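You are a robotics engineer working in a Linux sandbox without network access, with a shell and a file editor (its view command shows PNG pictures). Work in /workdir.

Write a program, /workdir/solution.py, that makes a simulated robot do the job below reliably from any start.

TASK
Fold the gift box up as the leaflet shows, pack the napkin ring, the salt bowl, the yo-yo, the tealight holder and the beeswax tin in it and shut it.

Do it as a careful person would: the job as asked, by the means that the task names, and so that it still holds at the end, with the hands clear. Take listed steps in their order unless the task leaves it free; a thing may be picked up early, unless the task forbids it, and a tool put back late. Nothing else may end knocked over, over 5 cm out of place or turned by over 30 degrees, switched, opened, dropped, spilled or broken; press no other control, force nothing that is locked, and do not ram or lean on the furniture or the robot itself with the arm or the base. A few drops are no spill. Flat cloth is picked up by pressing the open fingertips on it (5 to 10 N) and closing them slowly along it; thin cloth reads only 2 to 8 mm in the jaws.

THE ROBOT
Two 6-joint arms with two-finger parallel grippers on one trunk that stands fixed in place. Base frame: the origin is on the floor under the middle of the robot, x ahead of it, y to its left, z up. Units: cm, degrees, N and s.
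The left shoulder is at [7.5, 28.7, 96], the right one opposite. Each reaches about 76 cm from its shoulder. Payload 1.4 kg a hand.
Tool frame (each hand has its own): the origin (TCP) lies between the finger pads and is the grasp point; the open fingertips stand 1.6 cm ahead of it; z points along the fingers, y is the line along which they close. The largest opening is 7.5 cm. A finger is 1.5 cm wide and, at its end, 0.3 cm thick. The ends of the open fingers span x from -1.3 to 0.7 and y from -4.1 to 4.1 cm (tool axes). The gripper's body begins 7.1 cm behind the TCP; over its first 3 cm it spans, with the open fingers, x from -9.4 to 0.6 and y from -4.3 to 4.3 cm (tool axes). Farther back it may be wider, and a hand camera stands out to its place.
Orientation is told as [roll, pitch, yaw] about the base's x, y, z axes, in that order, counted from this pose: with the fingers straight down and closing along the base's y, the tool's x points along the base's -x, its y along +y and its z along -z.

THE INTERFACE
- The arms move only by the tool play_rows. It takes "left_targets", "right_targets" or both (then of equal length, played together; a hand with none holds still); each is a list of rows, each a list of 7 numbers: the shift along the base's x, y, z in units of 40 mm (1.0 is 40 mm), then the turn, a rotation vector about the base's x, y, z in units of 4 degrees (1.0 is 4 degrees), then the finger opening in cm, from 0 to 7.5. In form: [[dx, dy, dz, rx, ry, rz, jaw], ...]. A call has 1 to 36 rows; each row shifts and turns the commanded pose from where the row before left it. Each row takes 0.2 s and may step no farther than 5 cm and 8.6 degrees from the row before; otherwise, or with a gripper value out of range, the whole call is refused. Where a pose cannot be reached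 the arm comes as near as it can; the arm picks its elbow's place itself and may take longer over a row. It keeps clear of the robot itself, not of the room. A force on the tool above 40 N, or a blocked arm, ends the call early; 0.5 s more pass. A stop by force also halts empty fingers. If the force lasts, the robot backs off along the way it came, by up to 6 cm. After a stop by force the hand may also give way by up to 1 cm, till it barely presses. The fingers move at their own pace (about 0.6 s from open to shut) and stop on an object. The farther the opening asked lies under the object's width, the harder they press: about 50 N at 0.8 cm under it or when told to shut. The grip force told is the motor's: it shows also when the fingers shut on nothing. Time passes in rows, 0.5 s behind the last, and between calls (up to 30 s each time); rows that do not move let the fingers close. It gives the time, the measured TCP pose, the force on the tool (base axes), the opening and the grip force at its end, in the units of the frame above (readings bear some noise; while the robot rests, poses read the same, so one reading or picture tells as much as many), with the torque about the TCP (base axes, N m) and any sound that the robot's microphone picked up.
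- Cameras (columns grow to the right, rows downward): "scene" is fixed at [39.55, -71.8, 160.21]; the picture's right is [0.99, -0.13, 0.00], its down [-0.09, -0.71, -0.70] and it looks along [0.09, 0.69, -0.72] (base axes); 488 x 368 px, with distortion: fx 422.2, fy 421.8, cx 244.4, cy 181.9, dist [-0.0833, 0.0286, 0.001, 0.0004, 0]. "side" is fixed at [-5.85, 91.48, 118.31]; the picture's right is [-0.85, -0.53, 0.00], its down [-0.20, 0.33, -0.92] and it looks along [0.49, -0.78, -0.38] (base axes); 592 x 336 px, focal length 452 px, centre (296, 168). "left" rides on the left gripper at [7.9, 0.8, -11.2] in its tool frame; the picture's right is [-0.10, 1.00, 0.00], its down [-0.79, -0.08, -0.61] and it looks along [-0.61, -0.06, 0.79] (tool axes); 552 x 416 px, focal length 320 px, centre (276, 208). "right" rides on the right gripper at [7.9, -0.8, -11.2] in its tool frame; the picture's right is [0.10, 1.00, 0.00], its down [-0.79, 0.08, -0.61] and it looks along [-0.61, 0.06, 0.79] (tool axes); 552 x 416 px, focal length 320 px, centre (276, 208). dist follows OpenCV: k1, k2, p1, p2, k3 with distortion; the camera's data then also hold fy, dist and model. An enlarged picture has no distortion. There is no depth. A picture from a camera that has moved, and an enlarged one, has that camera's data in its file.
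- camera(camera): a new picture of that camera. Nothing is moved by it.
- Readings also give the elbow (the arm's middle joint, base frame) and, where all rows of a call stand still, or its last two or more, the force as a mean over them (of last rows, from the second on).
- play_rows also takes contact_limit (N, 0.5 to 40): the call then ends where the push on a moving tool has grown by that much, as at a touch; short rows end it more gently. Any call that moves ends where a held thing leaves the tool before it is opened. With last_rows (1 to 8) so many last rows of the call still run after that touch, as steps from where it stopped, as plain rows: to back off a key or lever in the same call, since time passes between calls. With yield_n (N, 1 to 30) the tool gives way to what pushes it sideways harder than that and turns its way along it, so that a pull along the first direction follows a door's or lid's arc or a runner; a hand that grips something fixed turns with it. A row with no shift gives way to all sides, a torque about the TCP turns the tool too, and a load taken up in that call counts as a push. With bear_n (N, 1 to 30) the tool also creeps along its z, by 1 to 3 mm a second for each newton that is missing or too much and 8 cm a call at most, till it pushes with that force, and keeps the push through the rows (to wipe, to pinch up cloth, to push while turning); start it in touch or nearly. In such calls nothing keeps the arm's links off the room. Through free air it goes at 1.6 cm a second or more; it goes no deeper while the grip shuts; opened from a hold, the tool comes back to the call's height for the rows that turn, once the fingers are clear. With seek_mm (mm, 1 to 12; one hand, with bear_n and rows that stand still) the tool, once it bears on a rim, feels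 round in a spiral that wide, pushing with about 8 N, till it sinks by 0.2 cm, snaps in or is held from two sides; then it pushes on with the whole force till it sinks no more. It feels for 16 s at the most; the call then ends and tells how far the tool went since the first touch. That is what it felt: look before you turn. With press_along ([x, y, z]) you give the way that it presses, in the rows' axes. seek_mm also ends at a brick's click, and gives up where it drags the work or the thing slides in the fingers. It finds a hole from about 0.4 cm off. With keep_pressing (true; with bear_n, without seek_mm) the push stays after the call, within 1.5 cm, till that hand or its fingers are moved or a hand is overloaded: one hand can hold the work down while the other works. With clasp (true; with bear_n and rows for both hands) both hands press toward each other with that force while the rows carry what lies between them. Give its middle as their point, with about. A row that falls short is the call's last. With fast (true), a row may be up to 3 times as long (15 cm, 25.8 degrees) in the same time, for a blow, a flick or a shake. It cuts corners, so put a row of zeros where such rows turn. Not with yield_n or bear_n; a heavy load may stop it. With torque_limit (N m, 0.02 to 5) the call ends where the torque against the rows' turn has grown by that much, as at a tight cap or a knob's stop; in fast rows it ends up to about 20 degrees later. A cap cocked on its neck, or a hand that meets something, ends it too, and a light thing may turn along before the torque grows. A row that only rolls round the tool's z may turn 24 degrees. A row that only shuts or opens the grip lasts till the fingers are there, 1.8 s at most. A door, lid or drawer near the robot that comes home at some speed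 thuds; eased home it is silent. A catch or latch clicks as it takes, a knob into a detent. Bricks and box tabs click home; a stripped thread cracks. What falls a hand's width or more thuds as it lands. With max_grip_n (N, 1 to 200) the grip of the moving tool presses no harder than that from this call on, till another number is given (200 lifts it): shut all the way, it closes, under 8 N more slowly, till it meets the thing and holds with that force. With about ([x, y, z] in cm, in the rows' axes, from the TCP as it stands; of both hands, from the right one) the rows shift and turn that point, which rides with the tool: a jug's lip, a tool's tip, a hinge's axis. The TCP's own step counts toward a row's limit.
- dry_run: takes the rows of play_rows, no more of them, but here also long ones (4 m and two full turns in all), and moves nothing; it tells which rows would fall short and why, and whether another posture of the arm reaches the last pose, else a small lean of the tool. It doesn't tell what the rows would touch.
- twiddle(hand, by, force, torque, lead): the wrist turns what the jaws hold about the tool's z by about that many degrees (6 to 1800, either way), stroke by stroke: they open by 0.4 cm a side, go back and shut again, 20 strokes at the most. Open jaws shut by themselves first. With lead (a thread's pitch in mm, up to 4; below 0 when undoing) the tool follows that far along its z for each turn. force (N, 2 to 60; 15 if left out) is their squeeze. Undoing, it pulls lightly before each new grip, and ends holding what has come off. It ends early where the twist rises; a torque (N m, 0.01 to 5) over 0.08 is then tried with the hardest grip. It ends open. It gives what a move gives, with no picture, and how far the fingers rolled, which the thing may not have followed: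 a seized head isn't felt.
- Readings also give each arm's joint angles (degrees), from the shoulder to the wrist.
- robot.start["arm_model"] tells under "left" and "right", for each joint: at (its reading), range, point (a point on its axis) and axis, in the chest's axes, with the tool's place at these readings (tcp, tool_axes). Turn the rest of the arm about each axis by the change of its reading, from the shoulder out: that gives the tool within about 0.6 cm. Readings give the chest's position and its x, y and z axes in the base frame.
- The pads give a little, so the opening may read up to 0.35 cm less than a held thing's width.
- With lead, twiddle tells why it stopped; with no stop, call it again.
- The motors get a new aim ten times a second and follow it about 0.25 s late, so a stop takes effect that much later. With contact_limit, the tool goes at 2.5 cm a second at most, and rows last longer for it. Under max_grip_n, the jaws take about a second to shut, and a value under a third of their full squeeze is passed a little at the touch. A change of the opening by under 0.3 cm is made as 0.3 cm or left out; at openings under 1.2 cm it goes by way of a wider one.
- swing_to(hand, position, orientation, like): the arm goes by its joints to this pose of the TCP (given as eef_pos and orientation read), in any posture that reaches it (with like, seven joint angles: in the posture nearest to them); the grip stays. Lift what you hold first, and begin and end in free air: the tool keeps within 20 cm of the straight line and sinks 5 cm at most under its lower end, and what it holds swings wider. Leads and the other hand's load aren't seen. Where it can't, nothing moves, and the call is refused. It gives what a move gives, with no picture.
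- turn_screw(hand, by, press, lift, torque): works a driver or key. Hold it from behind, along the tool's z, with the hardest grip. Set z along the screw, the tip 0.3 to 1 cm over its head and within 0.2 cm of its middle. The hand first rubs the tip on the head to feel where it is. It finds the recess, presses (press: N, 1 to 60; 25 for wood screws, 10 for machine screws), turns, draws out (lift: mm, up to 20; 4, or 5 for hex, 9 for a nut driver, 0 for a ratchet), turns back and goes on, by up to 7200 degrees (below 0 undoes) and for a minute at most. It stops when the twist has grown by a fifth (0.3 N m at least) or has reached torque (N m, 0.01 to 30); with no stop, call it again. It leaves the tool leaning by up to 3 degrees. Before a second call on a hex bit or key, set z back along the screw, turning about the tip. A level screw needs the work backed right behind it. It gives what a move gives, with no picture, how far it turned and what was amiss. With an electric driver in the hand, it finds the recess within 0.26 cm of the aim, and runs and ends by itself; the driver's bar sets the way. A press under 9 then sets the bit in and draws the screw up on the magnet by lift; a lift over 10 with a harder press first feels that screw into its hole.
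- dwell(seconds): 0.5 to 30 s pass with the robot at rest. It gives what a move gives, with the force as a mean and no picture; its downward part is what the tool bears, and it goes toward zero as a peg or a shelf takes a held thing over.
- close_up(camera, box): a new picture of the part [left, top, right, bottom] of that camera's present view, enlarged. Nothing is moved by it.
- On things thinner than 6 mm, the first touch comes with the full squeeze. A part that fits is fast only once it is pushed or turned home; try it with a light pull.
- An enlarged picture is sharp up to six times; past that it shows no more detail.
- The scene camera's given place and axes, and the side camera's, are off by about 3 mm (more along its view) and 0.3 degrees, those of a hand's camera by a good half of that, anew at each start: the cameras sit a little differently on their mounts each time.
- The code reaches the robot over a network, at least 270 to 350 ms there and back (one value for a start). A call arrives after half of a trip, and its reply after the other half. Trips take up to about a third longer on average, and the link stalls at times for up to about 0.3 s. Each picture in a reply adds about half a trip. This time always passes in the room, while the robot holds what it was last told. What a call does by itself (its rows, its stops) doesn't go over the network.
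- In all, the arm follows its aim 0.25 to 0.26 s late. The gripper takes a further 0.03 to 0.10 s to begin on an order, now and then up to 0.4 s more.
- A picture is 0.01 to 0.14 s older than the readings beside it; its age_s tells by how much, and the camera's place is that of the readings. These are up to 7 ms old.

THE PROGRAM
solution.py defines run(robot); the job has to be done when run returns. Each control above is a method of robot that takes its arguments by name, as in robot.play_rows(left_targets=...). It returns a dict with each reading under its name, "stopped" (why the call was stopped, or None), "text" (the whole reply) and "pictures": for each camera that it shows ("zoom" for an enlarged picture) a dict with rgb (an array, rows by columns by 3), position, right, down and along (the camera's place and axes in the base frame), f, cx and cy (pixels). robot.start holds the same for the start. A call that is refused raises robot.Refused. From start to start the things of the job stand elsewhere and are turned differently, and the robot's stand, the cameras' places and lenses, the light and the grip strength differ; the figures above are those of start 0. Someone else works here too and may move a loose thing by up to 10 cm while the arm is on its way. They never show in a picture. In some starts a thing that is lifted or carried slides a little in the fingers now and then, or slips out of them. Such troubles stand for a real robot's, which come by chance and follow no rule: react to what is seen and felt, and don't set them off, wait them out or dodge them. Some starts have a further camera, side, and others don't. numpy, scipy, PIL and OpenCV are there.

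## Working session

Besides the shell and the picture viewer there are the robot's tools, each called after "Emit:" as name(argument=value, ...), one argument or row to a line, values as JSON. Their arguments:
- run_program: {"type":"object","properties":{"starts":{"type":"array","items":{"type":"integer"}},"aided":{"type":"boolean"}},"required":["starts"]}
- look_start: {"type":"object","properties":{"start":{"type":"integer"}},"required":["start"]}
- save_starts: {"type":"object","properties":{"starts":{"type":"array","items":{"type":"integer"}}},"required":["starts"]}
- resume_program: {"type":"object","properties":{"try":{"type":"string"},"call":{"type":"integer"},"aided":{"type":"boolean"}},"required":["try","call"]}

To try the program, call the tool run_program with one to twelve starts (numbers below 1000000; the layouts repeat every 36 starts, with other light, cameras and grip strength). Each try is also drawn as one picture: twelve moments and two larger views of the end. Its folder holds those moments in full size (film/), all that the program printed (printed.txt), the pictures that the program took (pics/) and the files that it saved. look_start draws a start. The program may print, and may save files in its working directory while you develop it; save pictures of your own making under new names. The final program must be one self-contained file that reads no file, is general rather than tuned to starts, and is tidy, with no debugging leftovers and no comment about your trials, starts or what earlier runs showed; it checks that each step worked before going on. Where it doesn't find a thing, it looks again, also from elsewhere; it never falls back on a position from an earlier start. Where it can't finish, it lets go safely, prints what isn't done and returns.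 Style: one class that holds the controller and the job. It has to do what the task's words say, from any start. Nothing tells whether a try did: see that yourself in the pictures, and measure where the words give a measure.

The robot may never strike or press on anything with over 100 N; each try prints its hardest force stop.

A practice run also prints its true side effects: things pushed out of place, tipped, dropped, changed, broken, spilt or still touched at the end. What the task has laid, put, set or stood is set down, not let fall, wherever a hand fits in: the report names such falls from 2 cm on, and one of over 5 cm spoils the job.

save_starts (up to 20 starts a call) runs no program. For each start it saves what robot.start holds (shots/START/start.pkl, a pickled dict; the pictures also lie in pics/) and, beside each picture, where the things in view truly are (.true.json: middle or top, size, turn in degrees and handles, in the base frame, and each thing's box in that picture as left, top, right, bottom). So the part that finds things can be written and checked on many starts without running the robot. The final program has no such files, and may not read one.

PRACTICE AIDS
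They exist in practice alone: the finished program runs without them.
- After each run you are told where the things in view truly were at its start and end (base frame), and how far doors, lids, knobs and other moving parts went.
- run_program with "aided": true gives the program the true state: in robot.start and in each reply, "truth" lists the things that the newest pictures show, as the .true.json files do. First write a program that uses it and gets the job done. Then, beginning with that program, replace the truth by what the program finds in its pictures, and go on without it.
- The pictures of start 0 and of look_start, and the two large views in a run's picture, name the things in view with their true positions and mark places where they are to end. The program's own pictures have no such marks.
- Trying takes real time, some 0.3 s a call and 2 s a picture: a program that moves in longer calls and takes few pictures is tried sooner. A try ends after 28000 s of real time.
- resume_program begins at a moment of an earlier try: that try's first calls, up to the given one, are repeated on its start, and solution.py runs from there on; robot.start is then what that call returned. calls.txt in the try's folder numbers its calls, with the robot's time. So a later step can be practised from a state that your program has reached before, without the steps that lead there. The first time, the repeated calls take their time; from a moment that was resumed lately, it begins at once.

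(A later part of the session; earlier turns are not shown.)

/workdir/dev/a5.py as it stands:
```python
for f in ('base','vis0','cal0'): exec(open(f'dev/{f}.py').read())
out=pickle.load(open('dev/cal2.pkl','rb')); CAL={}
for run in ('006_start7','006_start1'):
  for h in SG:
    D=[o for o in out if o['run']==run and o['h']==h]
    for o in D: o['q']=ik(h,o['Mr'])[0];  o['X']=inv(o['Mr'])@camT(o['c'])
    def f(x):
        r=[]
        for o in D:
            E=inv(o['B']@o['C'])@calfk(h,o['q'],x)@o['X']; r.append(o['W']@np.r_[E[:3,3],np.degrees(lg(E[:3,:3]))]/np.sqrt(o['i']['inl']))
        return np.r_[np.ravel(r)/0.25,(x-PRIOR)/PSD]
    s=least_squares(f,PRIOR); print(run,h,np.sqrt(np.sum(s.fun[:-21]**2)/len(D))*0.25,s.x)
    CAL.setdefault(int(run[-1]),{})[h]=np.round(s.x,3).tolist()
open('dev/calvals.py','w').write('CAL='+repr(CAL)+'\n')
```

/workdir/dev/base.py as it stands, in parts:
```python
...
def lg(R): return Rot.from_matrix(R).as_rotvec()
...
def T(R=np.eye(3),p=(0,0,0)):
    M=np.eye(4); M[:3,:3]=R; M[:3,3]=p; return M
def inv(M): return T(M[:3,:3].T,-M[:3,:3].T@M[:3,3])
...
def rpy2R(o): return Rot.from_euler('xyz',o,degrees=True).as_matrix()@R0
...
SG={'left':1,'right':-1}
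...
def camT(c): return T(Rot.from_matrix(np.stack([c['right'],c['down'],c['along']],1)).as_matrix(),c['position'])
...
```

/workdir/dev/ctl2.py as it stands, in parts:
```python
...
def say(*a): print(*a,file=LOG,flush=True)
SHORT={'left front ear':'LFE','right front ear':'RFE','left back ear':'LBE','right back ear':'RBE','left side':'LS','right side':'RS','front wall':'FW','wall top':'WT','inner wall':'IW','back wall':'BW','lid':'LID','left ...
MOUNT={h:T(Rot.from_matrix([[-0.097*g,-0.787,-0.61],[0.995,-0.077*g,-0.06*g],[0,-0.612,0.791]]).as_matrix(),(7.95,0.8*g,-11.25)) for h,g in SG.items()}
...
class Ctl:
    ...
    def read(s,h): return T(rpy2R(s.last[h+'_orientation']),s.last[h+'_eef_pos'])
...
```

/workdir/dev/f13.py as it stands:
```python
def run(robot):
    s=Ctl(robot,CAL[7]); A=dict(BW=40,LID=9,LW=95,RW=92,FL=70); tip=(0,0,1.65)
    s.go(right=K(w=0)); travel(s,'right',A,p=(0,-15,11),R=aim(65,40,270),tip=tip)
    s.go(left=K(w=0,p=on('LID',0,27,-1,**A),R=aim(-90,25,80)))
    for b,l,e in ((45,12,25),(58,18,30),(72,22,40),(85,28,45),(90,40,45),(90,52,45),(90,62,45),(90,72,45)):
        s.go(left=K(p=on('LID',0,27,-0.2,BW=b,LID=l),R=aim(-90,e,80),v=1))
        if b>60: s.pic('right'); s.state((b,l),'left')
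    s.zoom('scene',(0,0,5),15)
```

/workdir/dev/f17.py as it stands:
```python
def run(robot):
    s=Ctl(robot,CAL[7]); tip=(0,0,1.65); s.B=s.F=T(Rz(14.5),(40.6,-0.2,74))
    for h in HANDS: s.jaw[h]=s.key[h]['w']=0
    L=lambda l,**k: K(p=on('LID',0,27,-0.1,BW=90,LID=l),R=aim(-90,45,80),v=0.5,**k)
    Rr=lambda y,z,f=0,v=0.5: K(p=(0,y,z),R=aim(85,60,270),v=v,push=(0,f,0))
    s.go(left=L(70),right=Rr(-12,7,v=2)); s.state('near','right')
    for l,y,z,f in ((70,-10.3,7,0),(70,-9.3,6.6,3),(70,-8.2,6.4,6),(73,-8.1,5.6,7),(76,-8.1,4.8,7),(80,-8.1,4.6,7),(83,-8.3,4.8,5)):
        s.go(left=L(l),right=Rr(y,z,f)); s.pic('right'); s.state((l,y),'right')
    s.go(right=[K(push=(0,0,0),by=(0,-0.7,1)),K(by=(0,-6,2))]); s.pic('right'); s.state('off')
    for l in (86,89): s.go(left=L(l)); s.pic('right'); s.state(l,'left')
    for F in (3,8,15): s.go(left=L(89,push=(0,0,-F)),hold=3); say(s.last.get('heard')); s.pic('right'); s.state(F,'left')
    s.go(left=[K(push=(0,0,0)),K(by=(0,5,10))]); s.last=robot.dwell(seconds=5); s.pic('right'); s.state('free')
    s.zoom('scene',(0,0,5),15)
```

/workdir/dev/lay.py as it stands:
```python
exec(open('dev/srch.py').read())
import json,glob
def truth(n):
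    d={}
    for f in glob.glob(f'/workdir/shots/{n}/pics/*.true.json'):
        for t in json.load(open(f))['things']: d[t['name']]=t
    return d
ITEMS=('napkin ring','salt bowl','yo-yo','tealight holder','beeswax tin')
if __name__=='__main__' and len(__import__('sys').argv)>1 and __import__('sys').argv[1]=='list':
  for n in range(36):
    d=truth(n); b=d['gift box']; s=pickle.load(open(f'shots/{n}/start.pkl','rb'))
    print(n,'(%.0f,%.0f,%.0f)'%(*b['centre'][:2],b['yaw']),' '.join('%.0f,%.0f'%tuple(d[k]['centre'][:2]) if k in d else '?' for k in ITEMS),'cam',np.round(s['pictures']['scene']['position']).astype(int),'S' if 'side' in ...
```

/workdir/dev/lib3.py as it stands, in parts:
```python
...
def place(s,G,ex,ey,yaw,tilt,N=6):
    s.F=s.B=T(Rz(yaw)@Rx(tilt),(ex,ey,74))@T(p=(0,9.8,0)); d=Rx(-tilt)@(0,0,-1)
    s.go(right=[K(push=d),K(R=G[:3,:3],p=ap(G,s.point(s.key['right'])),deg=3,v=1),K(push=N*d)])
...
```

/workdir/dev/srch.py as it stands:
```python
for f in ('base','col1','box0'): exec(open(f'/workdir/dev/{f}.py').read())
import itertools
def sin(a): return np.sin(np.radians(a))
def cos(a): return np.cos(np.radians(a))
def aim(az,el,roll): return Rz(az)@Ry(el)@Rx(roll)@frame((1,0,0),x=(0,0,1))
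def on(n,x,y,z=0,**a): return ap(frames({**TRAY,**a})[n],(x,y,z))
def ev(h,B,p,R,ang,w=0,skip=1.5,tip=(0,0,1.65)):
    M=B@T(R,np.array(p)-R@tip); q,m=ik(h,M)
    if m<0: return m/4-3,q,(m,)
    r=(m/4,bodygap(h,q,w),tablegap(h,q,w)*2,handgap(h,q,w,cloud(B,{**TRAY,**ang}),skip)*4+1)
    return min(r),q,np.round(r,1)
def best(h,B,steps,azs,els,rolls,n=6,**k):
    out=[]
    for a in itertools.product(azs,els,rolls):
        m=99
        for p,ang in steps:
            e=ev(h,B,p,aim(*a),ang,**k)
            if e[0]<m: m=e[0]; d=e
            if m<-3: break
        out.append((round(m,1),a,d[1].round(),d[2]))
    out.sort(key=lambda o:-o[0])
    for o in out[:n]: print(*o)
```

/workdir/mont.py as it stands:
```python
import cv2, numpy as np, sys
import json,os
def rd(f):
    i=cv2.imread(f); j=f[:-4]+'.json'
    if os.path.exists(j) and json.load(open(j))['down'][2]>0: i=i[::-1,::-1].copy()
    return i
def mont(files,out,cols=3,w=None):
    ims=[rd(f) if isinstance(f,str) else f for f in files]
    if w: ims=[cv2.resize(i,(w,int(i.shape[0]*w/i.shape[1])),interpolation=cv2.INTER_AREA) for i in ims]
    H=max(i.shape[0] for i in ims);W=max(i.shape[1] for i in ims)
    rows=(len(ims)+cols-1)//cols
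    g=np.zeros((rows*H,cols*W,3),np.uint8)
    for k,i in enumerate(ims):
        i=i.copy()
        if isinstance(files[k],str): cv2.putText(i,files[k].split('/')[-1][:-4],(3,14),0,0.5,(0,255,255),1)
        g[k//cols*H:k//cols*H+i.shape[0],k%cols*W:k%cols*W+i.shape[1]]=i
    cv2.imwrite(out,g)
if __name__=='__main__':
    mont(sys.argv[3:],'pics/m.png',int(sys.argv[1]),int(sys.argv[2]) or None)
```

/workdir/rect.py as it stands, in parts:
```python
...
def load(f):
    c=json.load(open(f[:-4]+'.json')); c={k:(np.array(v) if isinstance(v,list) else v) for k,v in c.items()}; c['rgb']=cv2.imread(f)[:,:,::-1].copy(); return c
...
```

View /workdir/pics/m.png

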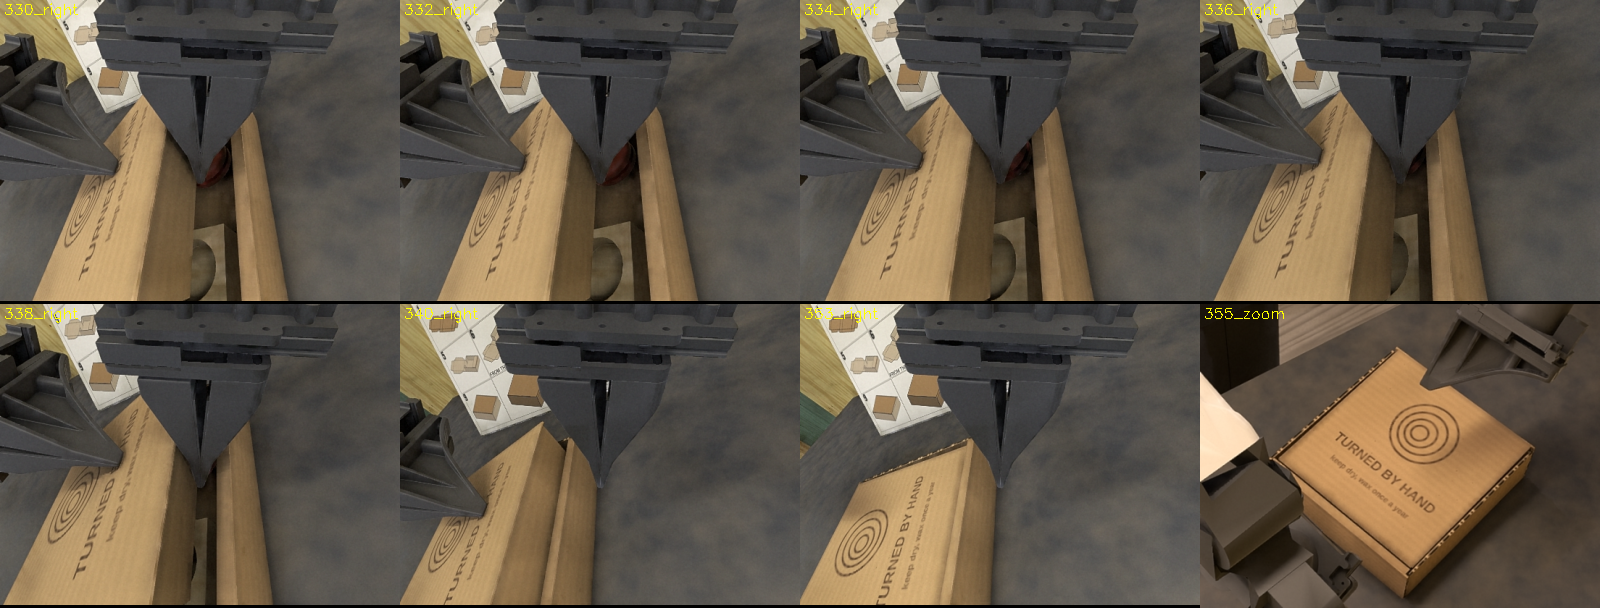

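```bash
cd /workdir && python3 dev/a5.py | cut -c1-200 && cat > /tmp/c.py <<'E'
exec(open('/workdir/dev/base.py').read())
ims=[]
for n in range(12):
    s=pickle.load(open(f'/workdir/shots/{n}/start.pkl','rb')); h='left'; c=s['pictures'][h]
    X=inv(T(rpy2R(s[h+'_orientation']),s[h+'_eef_pos']))@camT(c)
    print(n,X[:3,3],X[:3,2].round(3),c['f'],c['cx'],c['cy'],c['rgb'].shape,[k for k in c if k not in('rgb','f','cx','cy','position','right','down','along')],s['chest position'],s['pictures']['scene']['rgb'].shape)
    ims.append(cv2.resize(c['rgb'][135:185,170:390],None,fx=2,fy=2,interpolation=cv2.INTER_CUBIC))
cv2.imwrite('/workdir/pics/m.png',np.hstack([np.vstack(ims[i::3]) for i in range(3)])[...,::-1])
E
python3 /tmp/c.py; python3 dev/lay.py list | cut -c1-75
```

```text
006_start7 left 0.5580940561635387 [ 0.28  0.16  0.15 -2.37  0.8   1.84 -0.89  0.05 -0.21  0.02 -1.32 -0.03  0.14 -0.06 -0.33 -0.11  0.03  0.06  0.04  0.52  0.98]
006_start7 right 0.5349306485636826 [ 0.5   0.69 -0.4   0.05  0.96  4.94  0.21 -0.25 -0.43  0.09 -1.86  0.06 -0.11  0.09 -0.21  0.12 -0.11  0.05  0.18  0.25  1.1 ]
006_start1 left 0.4781979575323451 [ 0.49 -0.26  1.06  2.61  0.54  0.97  1.63  0.04 -0.43 -0.05 -1.26 -0.06 -0.19 -0.02  0.06  0.03  0.02  0.08 -0.03  0.72  1.32]
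006_start1 right 0.6156132949537545 [ 0.06  1.09 -0.24 -2.63  0.37  2.23 -0.95 -0.08  0.23  0.02 -1.13  0.01  0.04 -0.06  0.02 -0.03  0.02  0.02  0.06  0.28  1.15]
0 [  7.99   0.68 -11.2 ] [-0.61 -0.06  0.79] 319.6 276.0 208.0 (416, 552, 3) ['age_s'] [-0.01, -0.0, 96.0] (368, 488, 3)
1 [  7.94   0.89 -11.16] [-0.61 -0.06  0.79] 319.6 276.0 208.0 (416, 552, 3) ['age_s'] [-0.01, 0.01, 95.99] (368, 488, 3)
2 [  7.95   0.89 -11.23] [-0.61 -0.06  0.79] 319.6 276.0 208.0 (416, 552, 3) ['age_s'] [-0.0, 0.02, 95.99] (368, 488, 3)
3 [  7.9    0.84 -11.21] [-0.61 -0.06  0.79] 319.6 276.0 208.0 (416, 552, 3) ['age_s'] [0.01, -0.02, 96.01] (368, 488, 3)
4 [  8.02   0.7  -11.15] [-0.61 -0.06  0.79] 319.6 276.0 208.0 (416, 552, 3) ['age_s'] [-0.01, -0.0, 96.0] (368, 488, 3)
5 [  7.8    0.81 -11.21] [-0.61 -0.06  0.79] 319.6 276.0 208.0 (416, 552, 3) ['age_s'] [0.0, -0.01, 96.01] (368, 488, 3)
6 [  7.98   0.91 -11.16] [-0.61 -0.06  0.79] 319.6 276.0 208.0 (416, 552, 3) ['age_s'] [-0.01, 0.0, 96.01] (368, 488, 3)
7 [  7.78   0.75 -11.19] [-0.61 -0.06  0.79] 319.6 276.0 208.0 (416, 552, 3) ['age_s'] [0.02, 0.01, 96.01] (368, 488, 3)
8 [  7.97   0.81 -11.21] [-0.61 -0.06  0.79] 319.6 276.0 208.0 (416, 552, 3) ['age_s'] [-0.01, -0.0, 96.0] (368, 488, 3)
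9 [  7.88   0.9  -11.17] [-0.61 -0.06  0.79] 319.6 276.0 208.0 (416, 552, 3) ['age_s'] [-0.0, 0.0, 95.98] (368, 488, 3)
10 [  7.74   0.73 -11.18] [-0.61 -0.06  0.79] 319.6 276.0 208.0 (416, 552, 3) ['age_s'] [-0.01, 0.01, 96.0] (368, 488, 3)
11 [  7.82   0.7  -11.18] [-0.61 -0.06  0.79] 319.6 276.0 208.0 (416, 552, 3) ['age_s'] [-0.03, 0.02, 96.02] (368, 488, 3)
0 (46,22,-27) 46,-28 47,-5 58,-6 55,-20 33,-22 cam [ 40 -72 160] S []
1 (42,18,3) 31,-15 46,-10 61,-4 44,-21 33,-23 cam [ 22  76 162] S []
2 (37,25,39) 35,-3 31,-25 60,-6 51,-8 51,-18 cam [ 16 126 225] S []
3 (45,17,21) 49,-24 38,-7 47,-12 28,-16 41,-22 cam [ 12  77 153] S []
4 (45,27,13) 50,-3 36,-10 41,-23 63,-13 62,1 cam [ 19 100 137] S []
5 (34,17,-4) 34,-26 39,-17 45,-25 32,-35 51,-9 cam [  3  85 137] S []
6 (45,10,14) 31,-21 35,-34 60,-22 42,-23 57,-36 cam [ 27  87 137] S []
7 (43,8,23) 27,-16 35,-22 56,-23 26,-24 42,-41 cam [ 82 -39 170] S []
8 (32,20,-23) 25,-6 46,-18 22,-25 31,-22 41,-7 cam [ 46 123 228] S []
9 (46,18,-1) 33,-23 62,-21 37,-13 42,-27 52,-17 cam [-16 108 156] S []
10 (50,27,26) 43,-10 41,-29 34,-14 49,-19 67,-9 cam [ -4  77 157] S []
11 (41,20,1) 36,-4 43,-13 61,-8 33,-15 46,-25 cam [-17 108 154] S []
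12 (47,16,15) 36,-16 37,-6 48,-16 26,-16 56,-26 cam [ 12  77 149] S []
13 (38,22,33) 26,-3 32,-21 47,-20 37,-10 46,-28 cam [  8  83 156] S []
14 (49,23,1) 50,-3 37,-18 45,-27 44,-16 38,-5 cam [ 41  88 151] S []
15 (37,25,4) 57,-25 30,-3 61,-7 34,-22 51,-1 cam [  8  76 165] S []
16 (40,20,-23) 26,-7 46,-30 56,-2 29,-19 35,-9 cam [ 19  80 154] S []
17 (38,13,17) 35,-28 56,-10 54,-18 29,-11 25,-26 cam [  5  85 141] S []
18 (45,13,29) 28,-24 59,-21 35,-14 49,-33 37,-28 cam [-52 118 182] S []
19 (48,24,17) 47,-31 40,-15 65,-9 39,-5 61,-18 cam [-35 190 205] S []
20 (49,22,3) 59,-2 55,-12 58,-24 70,2 43,-10 cam [  1 110 167] S ['wax pot'
21 (49,21,6) 44,-16 35,-3 36,-26 59,-14 56,-28 cam [ -1 -35 175] S []
22 (49,24,12) 36,-8 56,-14 46,-29 46,-15 34,-23 cam [ 26  96 140] S []
23 (32,37,-7) 34,-7 43,-1 24,12 33,3 24,-1 cam [ 13  93 162] S []
24 (44,18,18) 32,-10 43,-11 61,-17 43,-35 41,-26 cam [ 15  87 145] S []
25 (42,16,11) 23,3 37,-14 49,-15 27,-12 49,-26 cam [ 13 -54 169] S []
26 (40,24,26) 34,-15 40,-5 51,-4 44,-17 28,-2 cam [ -4  78 153] S []
27 (52,23,18) 52,-4 62,-12 64,-2 42,-8 50,-16 cam [-16 138 195] S []
28 (52,12,-27) 44,-38 42,-14 51,-26 50,-16 37,-22 cam [ 40  84 143] S []
29 (51,17,7) 68,-10 44,-7 61,-22 42,-22 53,-18 cam [ 27  88 142] S ['wax po
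30 (53,18,12) 64,-21 39,-12 38,-1 56,-8 45,-31 cam [ 17  85 147] S []
31 (46,20,-14) 36,-8 45,-8 30,4 43,-22 54,-13 cam [ 23  78 160] S ['wax pot
32 (42,30,-7) 31,6 40,4 40,-13 42,-4 50,-14 cam [ -8  89 141] S []
33 (46,28,-14) 55,-7 47,-4 50,-22 29,-4 57,4 cam [ 21 -75 201] S ['wax brus
34 (30,22,14) 20,3 24,-9 33,-11 46,-10 43,-22 cam [ 15  82 158] S []
35 (49,18,-8) 57,-14 46,-36 48,-18 52,-27 66,-30 cam [ 46 -81 159] S []
```

View /workdir/pics/m.png

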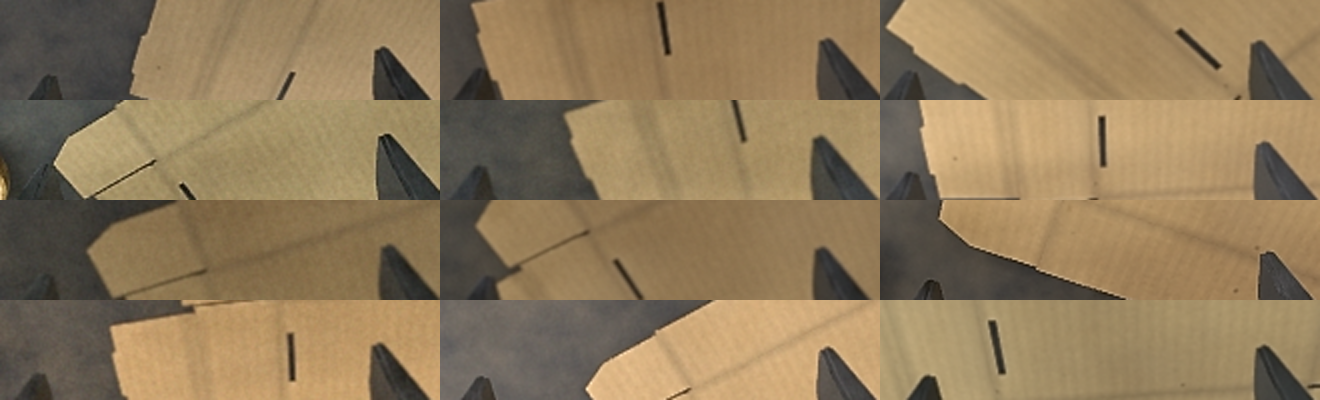

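```bash
cd /workdir && cat > /tmp/c.py <<'E'
for f in ('base','vis0','cal0'): exec(open(f'dev/{f}.py').read())
np.set_printoptions(precision=3)
out=pickle.load(open('dev/cal2.pkl','rb'))
for run in ('006_start7','006_start1'):
  for h in SG:
    D=[o for o in out if o['run']==run and o['h']==h]
    X=np.array([inv(o['Mr'])@camT(o['c']) for o in D]); r=np.degrees([lg(x[:3,:3]) for x in X])
    print(run,h,X[:,:3,3].mean(0),X[:,:3,3].std(0),r.mean(0),r.std(0))
print(list(D[0]),list(D[0]['c']))
E
python3 /tmp/c.py; cat runs/*/log.txt | grep '   >' | sed -E 's/[0-9.-]+/N/g' | cut -c1-100 | sort | uniq -c | sort -rn | head -20; python3 -c "import black" ; python3 -c "import yapf"; python3 -c "import pycodestyle"; python3 --version; ls runs/006_start7/pics | head -20 | tr '\n' ' '
```

```text
006_start7 left [  7.841   0.779 -11.177] [0.037 0.066 0.015] [-28.412 -31.38   91.873] [0.048 0.055 0.031]
006_start7 right [  7.843  -0.765 -11.274] [0.04  0.068 0.028] [-30.523 -27.77   81.203] [0.065 0.053 0.03 ]
006_start1 left [  7.917   0.817 -11.22 ] [0.081 0.074 0.05 ] [-28.437 -31.339  91.802] [0.073 0.058 0.05 ]
006_start1 right [  7.93   -0.756 -11.311] [0.044 0.047 0.027] [-30.576 -27.687  81.157] [0.055 0.055 0.041]
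['run', 'h', 'q', 'Mr', 'Mt', 'C', 'i', 'c', 'B', 'W', 'med'] ['position', 'right', 'down', 'along', 'f', 'cx', 'cy', 'age_s', 'rgb']
     19    > right joints allow a turn about the tool's z of: [N, N]
     14    > stops so far: N, the hardest at N N
      6    > stopped in row N (left hand): the held thing left the tool; the commanded pose is now the measu
      5    > left joints allow a turn about the tool's z of: [N, N]
      5    > left hand out of reach, approached as far as the arm can: row N (row N: joint N at its end (N i
      4    > stopped in row N (left hand): the force on the tool passed its limit at N N (the readings are f
      2    > left hand out of reach, approached as far as the arm can: row N (row N: the arm would meet the 
      1    > the right forearm leant on something, up to N N
      1    > stopped in row N (right hand): the force on the tool passed its limit at N N (the readings are 
      1    > heard: click, click
Python 3.13.15
000_left.json 000_left.png 000_right.json 000_right.png 000_scene.json 000_scene.png 000_side.json 000_side.png 003_left.json 003_left.png 007_left.json 007_left.png 010_left.json 010_left.png 014_left.json 014_left.png 017_left.json 017_left.png 021_left.json 021_left.png Traceback (most recent call last):
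  File "<string>", line 1, in <module>
    import black
ModuleNotFoundError: No module named 'black'
Traceback (most recent call last):
  File "<string>", line 1, in <module>
    import yapf
ModuleNotFoundError: No module named 'yapf'
Traceback (most recent call last):
  File "<string>", line 1, in <module>
    import pycodestyle
ModuleNotFoundError: No module named 'pycodestyle'
```

```bash
cd /workdir && python3 mont.py 4 400 $(for n in 2 8 19 23 25 28 31 34; do ls shots/$n/pics/*scene.png; done)
```

```text
(no output)
```

View /workdir/pics/m.png

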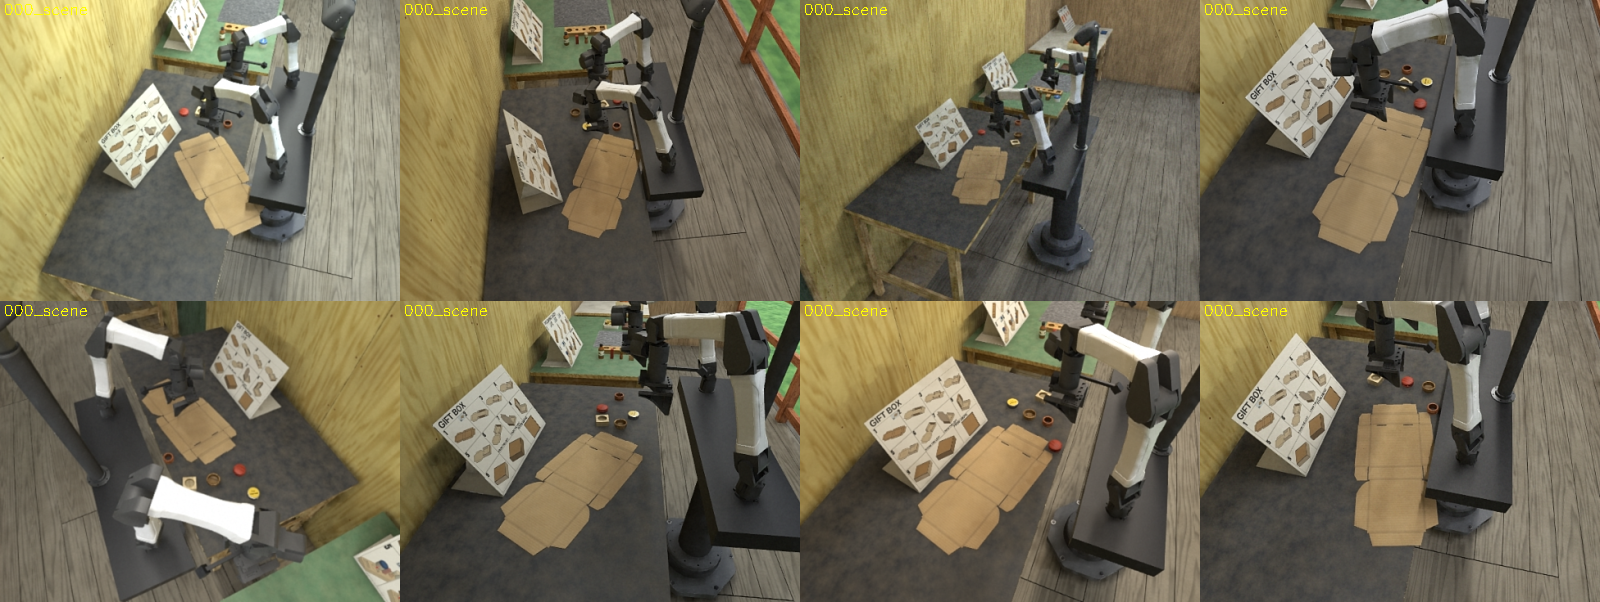

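```bash
mkdir -p /workdir/src && cd /workdir && cat > src/1_geometry.py <<'E'
"""Folds the gift box up from its flat blank, packs the five gifts in it and shuts it.

Lengths are in cm, angles in degrees, forces in N; poses are 4 x 4 matrices. The box frame lies
under the middle of the box's floor, with y toward the lid and z up.
"""
import itertools
import re

import cv2
import numpy as np
from scipy import ndimage
from scipy.optimize import least_squares
from scipy.spatial.transform import Rotation


# ---------------------------------------------------------------------------------- geometry

def sin(deg):
    return np.sin(np.radians(deg))


def cos(deg):
    return np.cos(np.radians(deg))


def atan2(y, x):
    return np.degrees(np.arctan2(y, x))


def norm(v):
    return np.linalg.norm(v, axis=-1)


def unit(v):
    return np.asarray(v, float) / (norm(v)[..., None] + 1e-12)


def spin(axis, deg):
    """Rotation about coordinate axis 0, 1 or 2; deg may be an array."""
    i, j = (axis + 1) % 3, (axis + 2) % 3
    R = np.zeros(np.shape(deg) + (3, 3))
    R[..., axis, axis] = 1
    R[..., i, i] = R[..., j, j] = cos(deg)
    R[..., j, i] = sin(deg)
    R[..., i, j] = -R[..., j, i]
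    return R


def rx(deg):
    return spin(0, deg)


def ry(deg):
    return spin(1, deg)


def rz(deg):
    return spin(2, deg)


def from_vector(deg):
    return Rotation.from_rotvec(np.radians(deg)).as_matrix()


def to_vector(R):
    return np.degrees(Rotation.from_matrix(R).as_rotvec())


def pose(R=np.eye(3), p=(0, 0, 0)):
    M = np.zeros(np.broadcast_shapes(np.shape(R)[:-2], np.shape(p)[:-1]) + (4, 4))
    M[..., :3, :3], M[..., :3, 3], M[..., 3, 3] = R, p, 1
    return M


def inv(M):
    return np.linalg.inv(M)


def apply(M, points):
    return (M[..., :3, :3] @ np.asarray(points, float)[..., None])[..., 0] + M[..., :3, 3]


def nudge(x):
    """The pose given by a shift and a rotation vector."""
    return pose(from_vector(x[3:6]), x[:3])


def offset(M):
    """The shift and the rotation vector of a pose."""
    return np.concatenate([M[..., :3, 3], to_vector(M[..., :3, :3])], -1)


def yaw_of(M):
    return atan2(M[1, 0], M[0, 0])


def axes(z, y):
    """The rotation with this z axis and a y axis as near as can be to the given one."""
    z = unit(z)
    x = unit(np.cross(y, z))
    return np.stack([x, np.cross(z, x), z], -1)


def pointing(azimuth, dip, roll):
    """Fingers toward the azimuth and dip below level; at roll 0 the hand's camera is on top."""
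    return rz(azimuth) @ ry(dip) @ rx(roll) @ axes((1, 0, 0), (0, -1, 0))


def upright(flip, roll=0, pitch=0):
    """Fingers down and closing along x, then pitched about x and rolled about y."""
    return ry(roll) @ rx(pitch) @ axes((0, 0, -1), (flip, 0, 0))


def segment_gap(a, b, c, d):
    """Distance between the segments ab and cd."""
    u, v, w = b - a, d - c, a - c
    uu, uv, vv, uw, vw = ((p * q).sum(-1) for p, q in ((u, u), (u, v), (v, v), (u, w), (v, w)))
    s = np.clip((uv * vw - vv * uw) / (uu * vv - uv * uv + 1e-9), 0, 1)
    t = np.clip((uv * s + vw) / (vv + 1e-9), 0, 1)
    s = np.clip((uv * t - uw) / (uu + 1e-9), 0, 1)
    return norm(w + s[..., None] * u - t[..., None] * v)


# ---------------------------------------------------------------------------------- the arms

HANDS = ('left', 'right')
OTHER = {'left': 'right', 'right': 'left'}
SIGN = {'left': 1, 'right': -1}
SHOULDER = {hand: np.array((5.99, 30 * g, 96)) for hand, g in SIGN.items()}
TABLE = 74.0
TIP = 1.35                                   # where the fingertips touch, ahead of the TCP
FINGERS_DOWN = np.diag([-1.0, 1, -1])
LOWEST = np.array([-148, -88, 22, -88, 2, -118.0])
HIGHEST = np.array([173, 118, 175, 88, 178, 118.0])
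STIFFNESS = np.array([80, 80, 80, 10, 10, 10.0])                 # N m per radian
FRICTION_LAG = np.array([0.17, 0.36, 0.27, 0.21, 0.24, 0.24])    # how far each joint trails
MOUNT = {hand: pose(axes((-0.61, -0.06 * g, 0.791), (-0.787, -0.077 * g, -0.612)),
                    (7.9, 0.8 * g, -11.25)) for hand, g in SIGN.items()}
# Calibration of one arm: 6 joint offsets, 4 sags under gravity, shoulder pose, camera mount.
USUAL_ERROR = np.r_[np.zeros(6), 0.06, 0.05, 0.45, 1.0, 0, 0, -0.2, 0, -1.3, 0, np.zeros(6)]
ERROR_SPREAD = np.r_[0.6, 1, 1, 2.5, 1.5, 3, 0.04, 0.1, 0.3, 0.4, 1, 0.5, 0.5, 0.2, 0.6, 0.2,
                     0.17, 0.17, 0.22, 0.17, 0.17, 0.17]
# Capsules round an arm: link, the two ends, radius. The last four are the fingers' edges.
CAPSULES = [(1, (0, 0, 0), (0, 0.4, 28.2), 7.4), (2, (0, 0, 6.6), (25.9, 0, 7.5), 3.7),
            (3, (-1, 0, 2), (7.3, 0, 7), 3.2), (3, (0.9, -1.1, 0.5), (0.9, 1.1, 0.5), 4.0),
            (6, (-4.5, 0, -16.8), (-4.5, 0, -13), 2.6), (6, (-1.2, 0, -13.8), (9.5, 0, -11.2), 0.6),
            (6, (-0.5, -4.8, -9), (-0.5, 4.8, -9), 0.5), (6, (-9, -4.6, -8.6), (-9, 4.6, -8.6), 0.3)]
CAPSULES += [(6, (0, 0, 1), (x, 2.3 * g, -5.8), 0.2) for g in (1, -1) for x in (0.6, -9)]
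CAPSULE_LINK, CAPSULE_A, CAPSULE_B, RADIUS = map(np.array, zip(*CAPSULES))


def links(hand, q):
    """Poses of the six links and of the tool at the joint angles q."""
    g = SIGN[hand]
    q = np.moveaxis(np.asarray(q, float), -1, 0)
    chain = [pose(rz(-g * q[0]), SHOULDER[hand])]
    for R, p in ((ry(q[1]), (2, 0, 0)), (ry(q[2] - 90), (0, 0, 26.4)), (ry(q[3]), (24.5, 0, 6)),
                 (rz(g * (q[4] - 90)), (7.4, 0, 0)), (rx(-g * q[5]), (0, 0, 0)),
                 (ry(90), (16.62, 0, -4.4))):
        chain.append(chain[-1] @ pose(R, p))
    return np.stack(chain, -3)


def tool(hand, q):
    return links(hand, q)[..., 6, :, :]


def joint_axes(hand, chain):
    g = SIGN[hand]
    local = np.array([(0, 0, -g), (0, 1, 0), (0, 1, 0), (0, 1, 0), (0, 0, g), (-g, 0, 0)], float)
    return (chain[..., :6, :3, :3] @ local[..., None])[..., 0]


def joints(hand, M):
    """Joint angles for a tool pose, and their least margin to a limit (below 0: out of reach)."""
    g = SIGN[hand]
    upper, fore = 26.4, np.hypot(24.5, 6)
    x, y, z = np.moveaxis(apply(M, (-4.4, 0, -16.62)) - SHOULDER[hand], -1, 0)
    turn = atan2(y, x)
    R = rz(-turn) @ M[..., :3, :3] @ ry(-90)
    swing = np.degrees(np.arcsin(np.clip(R[..., 1, 0], -1, 1)))
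    dip = (atan2(-R[..., 2, 0], R[..., 0, 0]) + 90) % 360 - 90
    R = rz(-swing) @ ry(-dip) @ R
    out, up = np.hypot(x, y) - 2 - 7.4 * cos(dip), z + 7.4 * sin(dip)
    reach = np.hypot(out, up)
    bend = np.degrees(np.arccos(np.clip((reach**2 - upper**2 - fore**2) / (2 * upper * fore), -1, 1)))
    lift = atan2(out, up) - atan2(fore * sin(bend), upper + fore * cos(bend))
    elbow = bend + atan2(6, 24.5)
    q = np.stack([-g * turn, lift, elbow, dip - lift - elbow + 90, 90 + g * swing,
                  -g * atan2(R[..., 2, 1], R[..., 1, 1])], -1)
    beyond = np.maximum(reach - upper - fore, 0)
    return q, np.minimum(q - LOWEST, HIGHEST - q).min(-1) - 8 * beyond


def true_tool(hand, q, error):
    """Where the tool really is when the motors read q, given the arm's calibration."""
    chain = links(hand, q)
    weights = np.array([1.3, 0.85, 0.5, 0.4, 0.8]) * 0.0981
    middles = apply(chain[..., 1:6, :, :], [(0, 0, 13), (12, 0, 5), (6, 0, 5), (0, 0, 0), (6, 0, 0)])
    turn = joint_axes(hand, chain)
    bent = q + error[:6]
    for j in range(1, 5):
        lever = ((middles - chain[..., j, None, :3, 3]) * weights[:, None])[..., j - 1:, :].sum(-2)
        bent[..., j] += error[5 + j] * np.cross(lever, turn[..., j, :])[..., 2]
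    return pose(p=SHOULDER[hand]) @ nudge(error[10:16]) @ pose(p=-SHOULDER[hand]) @ tool(hand, bent)


def true_camera(hand, q, error):
    return true_tool(hand, q, error) @ MOUNT[hand] @ nudge(error[16:])


def capsules(hand, q, width):
    """The two ends of each of the arm's capsules."""
    chain = links(hand, q)[..., CAPSULE_LINK, :, :]
    spread = np.outer([0] * 8 + [1, 1, -1, -1], (0, width / 2, 0))
    return apply(chain, CAPSULE_A + spread), apply(chain, CAPSULE_B + spread)


def body_gap(hand, a, b):
    """Clearance of an arm's capsules from the base plate, the mast, its pedestal and upper arm."""
    points = np.linspace(a[..., 2:, :], b[..., 2:, :], 9)
    beyond = np.stack([points[..., 0] - 16.3, abs(points[..., 2] - 82.85) - 3.45], -1)
    plate = (norm(np.maximum(beyond, 0)) + np.minimum(beyond.max(-1), 0)).min(0) - RADIUS[2:]
    mast = segment_gap(a, b, np.array((1.8, 0, 86)), np.array((1.8, 0, 150))) - RADIUS - 2
    pedestal = segment_gap(a, b, SHOULDER[hand] - (0, 0, 10), SHOULDER[hand]) - RADIUS - 5.7
    upper = segment_gap(a, b, a[..., :1, :], b[..., :1, :]) - RADIUS - 4.8
    return np.concatenate([plate, mast[..., 1:], pedestal[..., 2:], upper[..., 3:]], -1).min(-1)


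def hand_gap(hand, M, width, points):
    """Clearance of the fingers, the gripper's body and its camera from a cloud of points."""
    local = (points - M[..., None, :3, 3]) @ M[..., :3, :3]
    x, y, z = np.moveaxis(local, -1, 0)
    back, out = TIP - z, abs(y) - width / 2
    finger = np.max([-out, 0.96 * (out - 0.3 - 0.27 * back), x - 0.6,
                     -0.77 * (x + 0.6 + 0.84 * back), -back, back - 8.7], 0)
    body = np.max([x - 0.6, -9.4 - x, abs(y) - 5.3, z + 7.1, -10.2 - z], 0)
    camera = norm(local - MOUNT[hand][:3, 3]) - 2
    return np.min([finger, body, camera], 0).min(-1)


# ----------------------------------------------------------------------------------- the box

THICKNESS = 0.3
FLANK = {-1: 'left', 1: 'right'}
END = {-1: 'front', 1: 'back'}


def cut_panels():
    """For each panel: its parent, its hinge (a point, the axis, the way it folds), its outline."""
    def mirrored(*half):
        return list(half) + [(-x, y) for x, y in half[::-1]]

    panels = {
        'floor': (None, None, mirrored((9.15, -9.65), (9.15, 9.65))),
        'front': ('floor', (0, -9.65, 0, -1), mirrored((9.25, -14.57), (9.25, -9.65))),
        'top': ('front', (0, -14.57, 0, -1), mirrored((8.86, -15.24), (8.86, -14.57))),
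        'inner': ('top', (0, -15.24, 0, -1), mirrored((8.58, -19.83), (8.86, -15.24))),
        'back': ('floor', (0, 9.65, 0, 1), mirrored((9.14, 9.65), (9.14, 14.55))),
        'lid': ('back', (0, 14.55, 0, 1), mirrored((8.74, 14.55), (8.74, 32.9))),
        'flap': ('lid', (0, 32.9, 0, 1), mirrored((8.22, 32.9), (7.04, 36.97)))}
    for g, flank in FLANK.items():
        for name, parent, hinge, outline in (
                ('side', 'floor', (9.15 * g, 0, 1, -g),
                 [(9.15, -9.33), (14.03, -9.33), (14.03, 9.33), (9.15, 9.33)]),
                ('front ear', f'{flank} side', (0, -9.33, 0, -1),
                 [(9.46, -9.33), (9.46, -15.21), (12.83, -15.21), (13.84, -13.19), (13.84, -9.33)]),
                ('back ear', f'{flank} side', (0, 9.33, 0, 1),
                 [(13.84, 9.33), (13.84, 13.02), (12.84, 15.04), (9.45, 15.04), (9.45, 9.33)]),
                ('wing', 'lid', (8.7 * g, 0, 1, -g),
                 [(8.74, 15.18), (9.97, 15.64), (11.19, 16.83), (12.79, 19.66), (12.79, 30.66),
                  (8.74, 32.24)]),
                ('tab', 'inner', (0, 0, 0, 1),
                 [(3.3, -19.83), (3.5, -20.12), (6.5, -20.12), (6.7, -19.83)])):
            panels[f'{flank} {name}'] = (parent, hinge, [(g * x, y) for x, y in outline])
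    return panels


def sample_panels():
    """Rows of (panel, x, y, ...) for the panels' corners, their edges (with direction), their faces."""
    corners, edges, faces = [], [], []
    for k, (_, _, outline) in enumerate(PANELS.values()):
        outline = np.array(outline, np.float32)
        corners += [(k, x, y, z) for x, y in outline for z in (0, THICKNESS)]
        for a, b in zip(outline, np.roll(outline, -1, 0)):
            count = int(norm(b - a) / 0.45)
            edges += [(k, *(a + (i + 0.5) / count * (b - a)), 0, *unit(b - a), 0) for i in range(count)]
        spans = [np.linspace(lo, hi, int((hi - lo) / 1.5) + 2)
                 for lo, hi in zip(outline.min(0), outline.max(0))]
        faces += [(k, x, y, THICKNESS / 2) for x, y in itertools.product(*spans)
                  if cv2.pointPolygonTest(outline, (float(x), float(y)), True) > -0.5]
    return [(np.array(rows)[:, 0].astype(int), np.array(rows)[:, 1:]) for rows in (corners, edges, faces)]


PANELS = cut_panels()
INDEX = {name: k for k, name in enumerate(PANELS)}
(CORNER_PANEL, CORNERS), (EDGE_PANEL, EDGES), (FACE_PANEL, FACES) = sample_panels()


def panel_poses(folds):
    """For each panel, the pose that takes it from the flat blank to its folded place."""
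    poses = [np.eye(4)]
    for name, (parent, (x, y, axis, way), _) in list(PANELS.items())[1:]:
        R, pivot = spin(axis, way * folds.get(name, 0)), np.array((x, y, THICKNESS / 2))
        poses.append(poses[INDEX[parent]] @ pose(R, pivot - R @ pivot))
    return np.array(poses)


def on_table(x, y, yaw=0):
    return pose(rz(yaw), (x, y, TABLE))


def box_points(box, folds):
    return apply(box @ panel_poses(folds)[FACE_PANEL], FACES)

E
cat > /tmp/c.py <<'E'
import pickle
for f in ('base','vis0','cal0'): exec(open(f'dev/{f}.py').read())
old_ik,old_fk=ik,fk
exec(open('src/1_geometry.py').read())
out=pickle.load(open('dev/cal2.pkl','rb'))
print(len(EDGES),len(FACES))
for run in ('006_start7','006_start1'):
  for h in SG:
    D=[o for o in out if o['run']==run and o['h']==h]
    Mr=np.array([o['Mr'] for o in D]); Cg=np.array([camT(o['c']) for o in D]); Ct=np.array([o['B']@o['C'] for o in D]); W=np.array([o['W']/np.sqrt(o['i']['inl']) for o in D])
    q1=joints(h,Mr)[0]; q2=joints(h,Cg@inv(MOUNT[h]))[0]; q3=np.array([o['q'] for o in D])
    assert abs(q1[0]-old_ik(h,Mr[0])[0]).max()<1e-6 and abs(tool(h,q1)-Mr).max()<1e-6
    for nm,q in (('tool',q1),('cam',q2),('joint',q3),('mean',(q1+q2+q3)/3)):
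        f=lambda x: np.r_[(W@offset(inv(Ct)@true_camera(h,q,x))[...,None]).ravel()/0.25,(x-USUAL_ERROR)/ERROR_SPREAD]
        s=least_squares(f,USUAL_ERROR); print(run,h,nm,'%.2f'%(np.sqrt(np.sum(s.fun[:-22]**2)/len(D))*0.25),s.x[16:],apply(MOUNT[h],s.x[16:19])-MOUNT[h][:3,3])
    print('  med',np.array([o['med'] for o in D]).round()[:8].tolist())
E
python3 /tmp/c.py
```

```text
1344 977
006_start7 left tool 0.51 [-0.13  0.11 -0.33  0.09  0.07  0.08] [ 0.13 -0.12 -0.32]
006_start7 left cam 0.56 [-0.09  0.08 -0.32  0.04  0.07  0.07] [ 0.14 -0.08 -0.3 ]
006_start7 left joint 0.58 [-0.11  0.13 -0.37  0.06  0.06  0.07] [ 0.14 -0.1  -0.37]
006_start7 left mean 0.53 [-0.11  0.1  -0.34  0.06  0.06  0.07] [ 0.13 -0.1  -0.33]
  med [0.0, 0.0, 0.0, 0.0, 0.0, 0.0, 0.0, 0.0]
006_start7 right tool 0.57 [ 0.12  0.17 -0.06 -0.09 -0.11 -0.1 ] [-0.08  0.12 -0.15]
006_start7 right cam 0.53 [ 0.1   0.18 -0.08 -0.11 -0.09 -0.08] [-0.08  0.11 -0.18]
006_start7 right joint 0.54 [ 0.12  0.13 -0.05 -0.12 -0.11 -0.1 ] [-0.06  0.13 -0.12]
006_start7 right mean 0.52 [ 0.11  0.16 -0.06 -0.1  -0.11 -0.09] [-0.07  0.12 -0.15]
  med [0.0, 0.0, 0.0, 0.0, 0.0, 0.0, 0.0, 0.0]
006_start1 left tool 0.46 [-0.02  0.1   0.17  0.03 -0.03 -0.02] [-0.18 -0.04  0.08]
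006_start1 left cam 0.47 [ 0.    0.11  0.16  0.02 -0.02 -0.02] [-0.19 -0.02  0.06]
006_start1 left joint 0.51 [ 0.    0.12  0.16  0.06 -0.04 -0.03] [-0.19 -0.02  0.05]
006_start1 left mean 0.46 [-0.01  0.11  0.16  0.04 -0.03 -0.02] [-0.19 -0.02  0.06]
  med [0.0, 0.0, 0.0, 0.0, 0.0, 0.0, 0.0, 0.0]
006_start1 right tool 0.66 [-0.06 -0.01 -0.07  0.04  0.02  0.04] [ 0.04 -0.07 -0.05]
006_start1 right cam 0.62 [-0.06 -0.04 -0.    0.02  0.01  0.03] [ 0.03 -0.06  0.03]
006_start1 right joint 0.71 [-0.05 -0.02 -0.07  0.03  0.01  0.03] [ 0.06 -0.06 -0.04]
006_start1 right mean 0.64 [-0.06 -0.03 -0.05  0.03  0.01  0.03] [ 0.04 -0.06 -0.02]
  med [0.0, 0.0, 0.0, 0.0, 0.0, 0.0, 0.0, 0.0]
```

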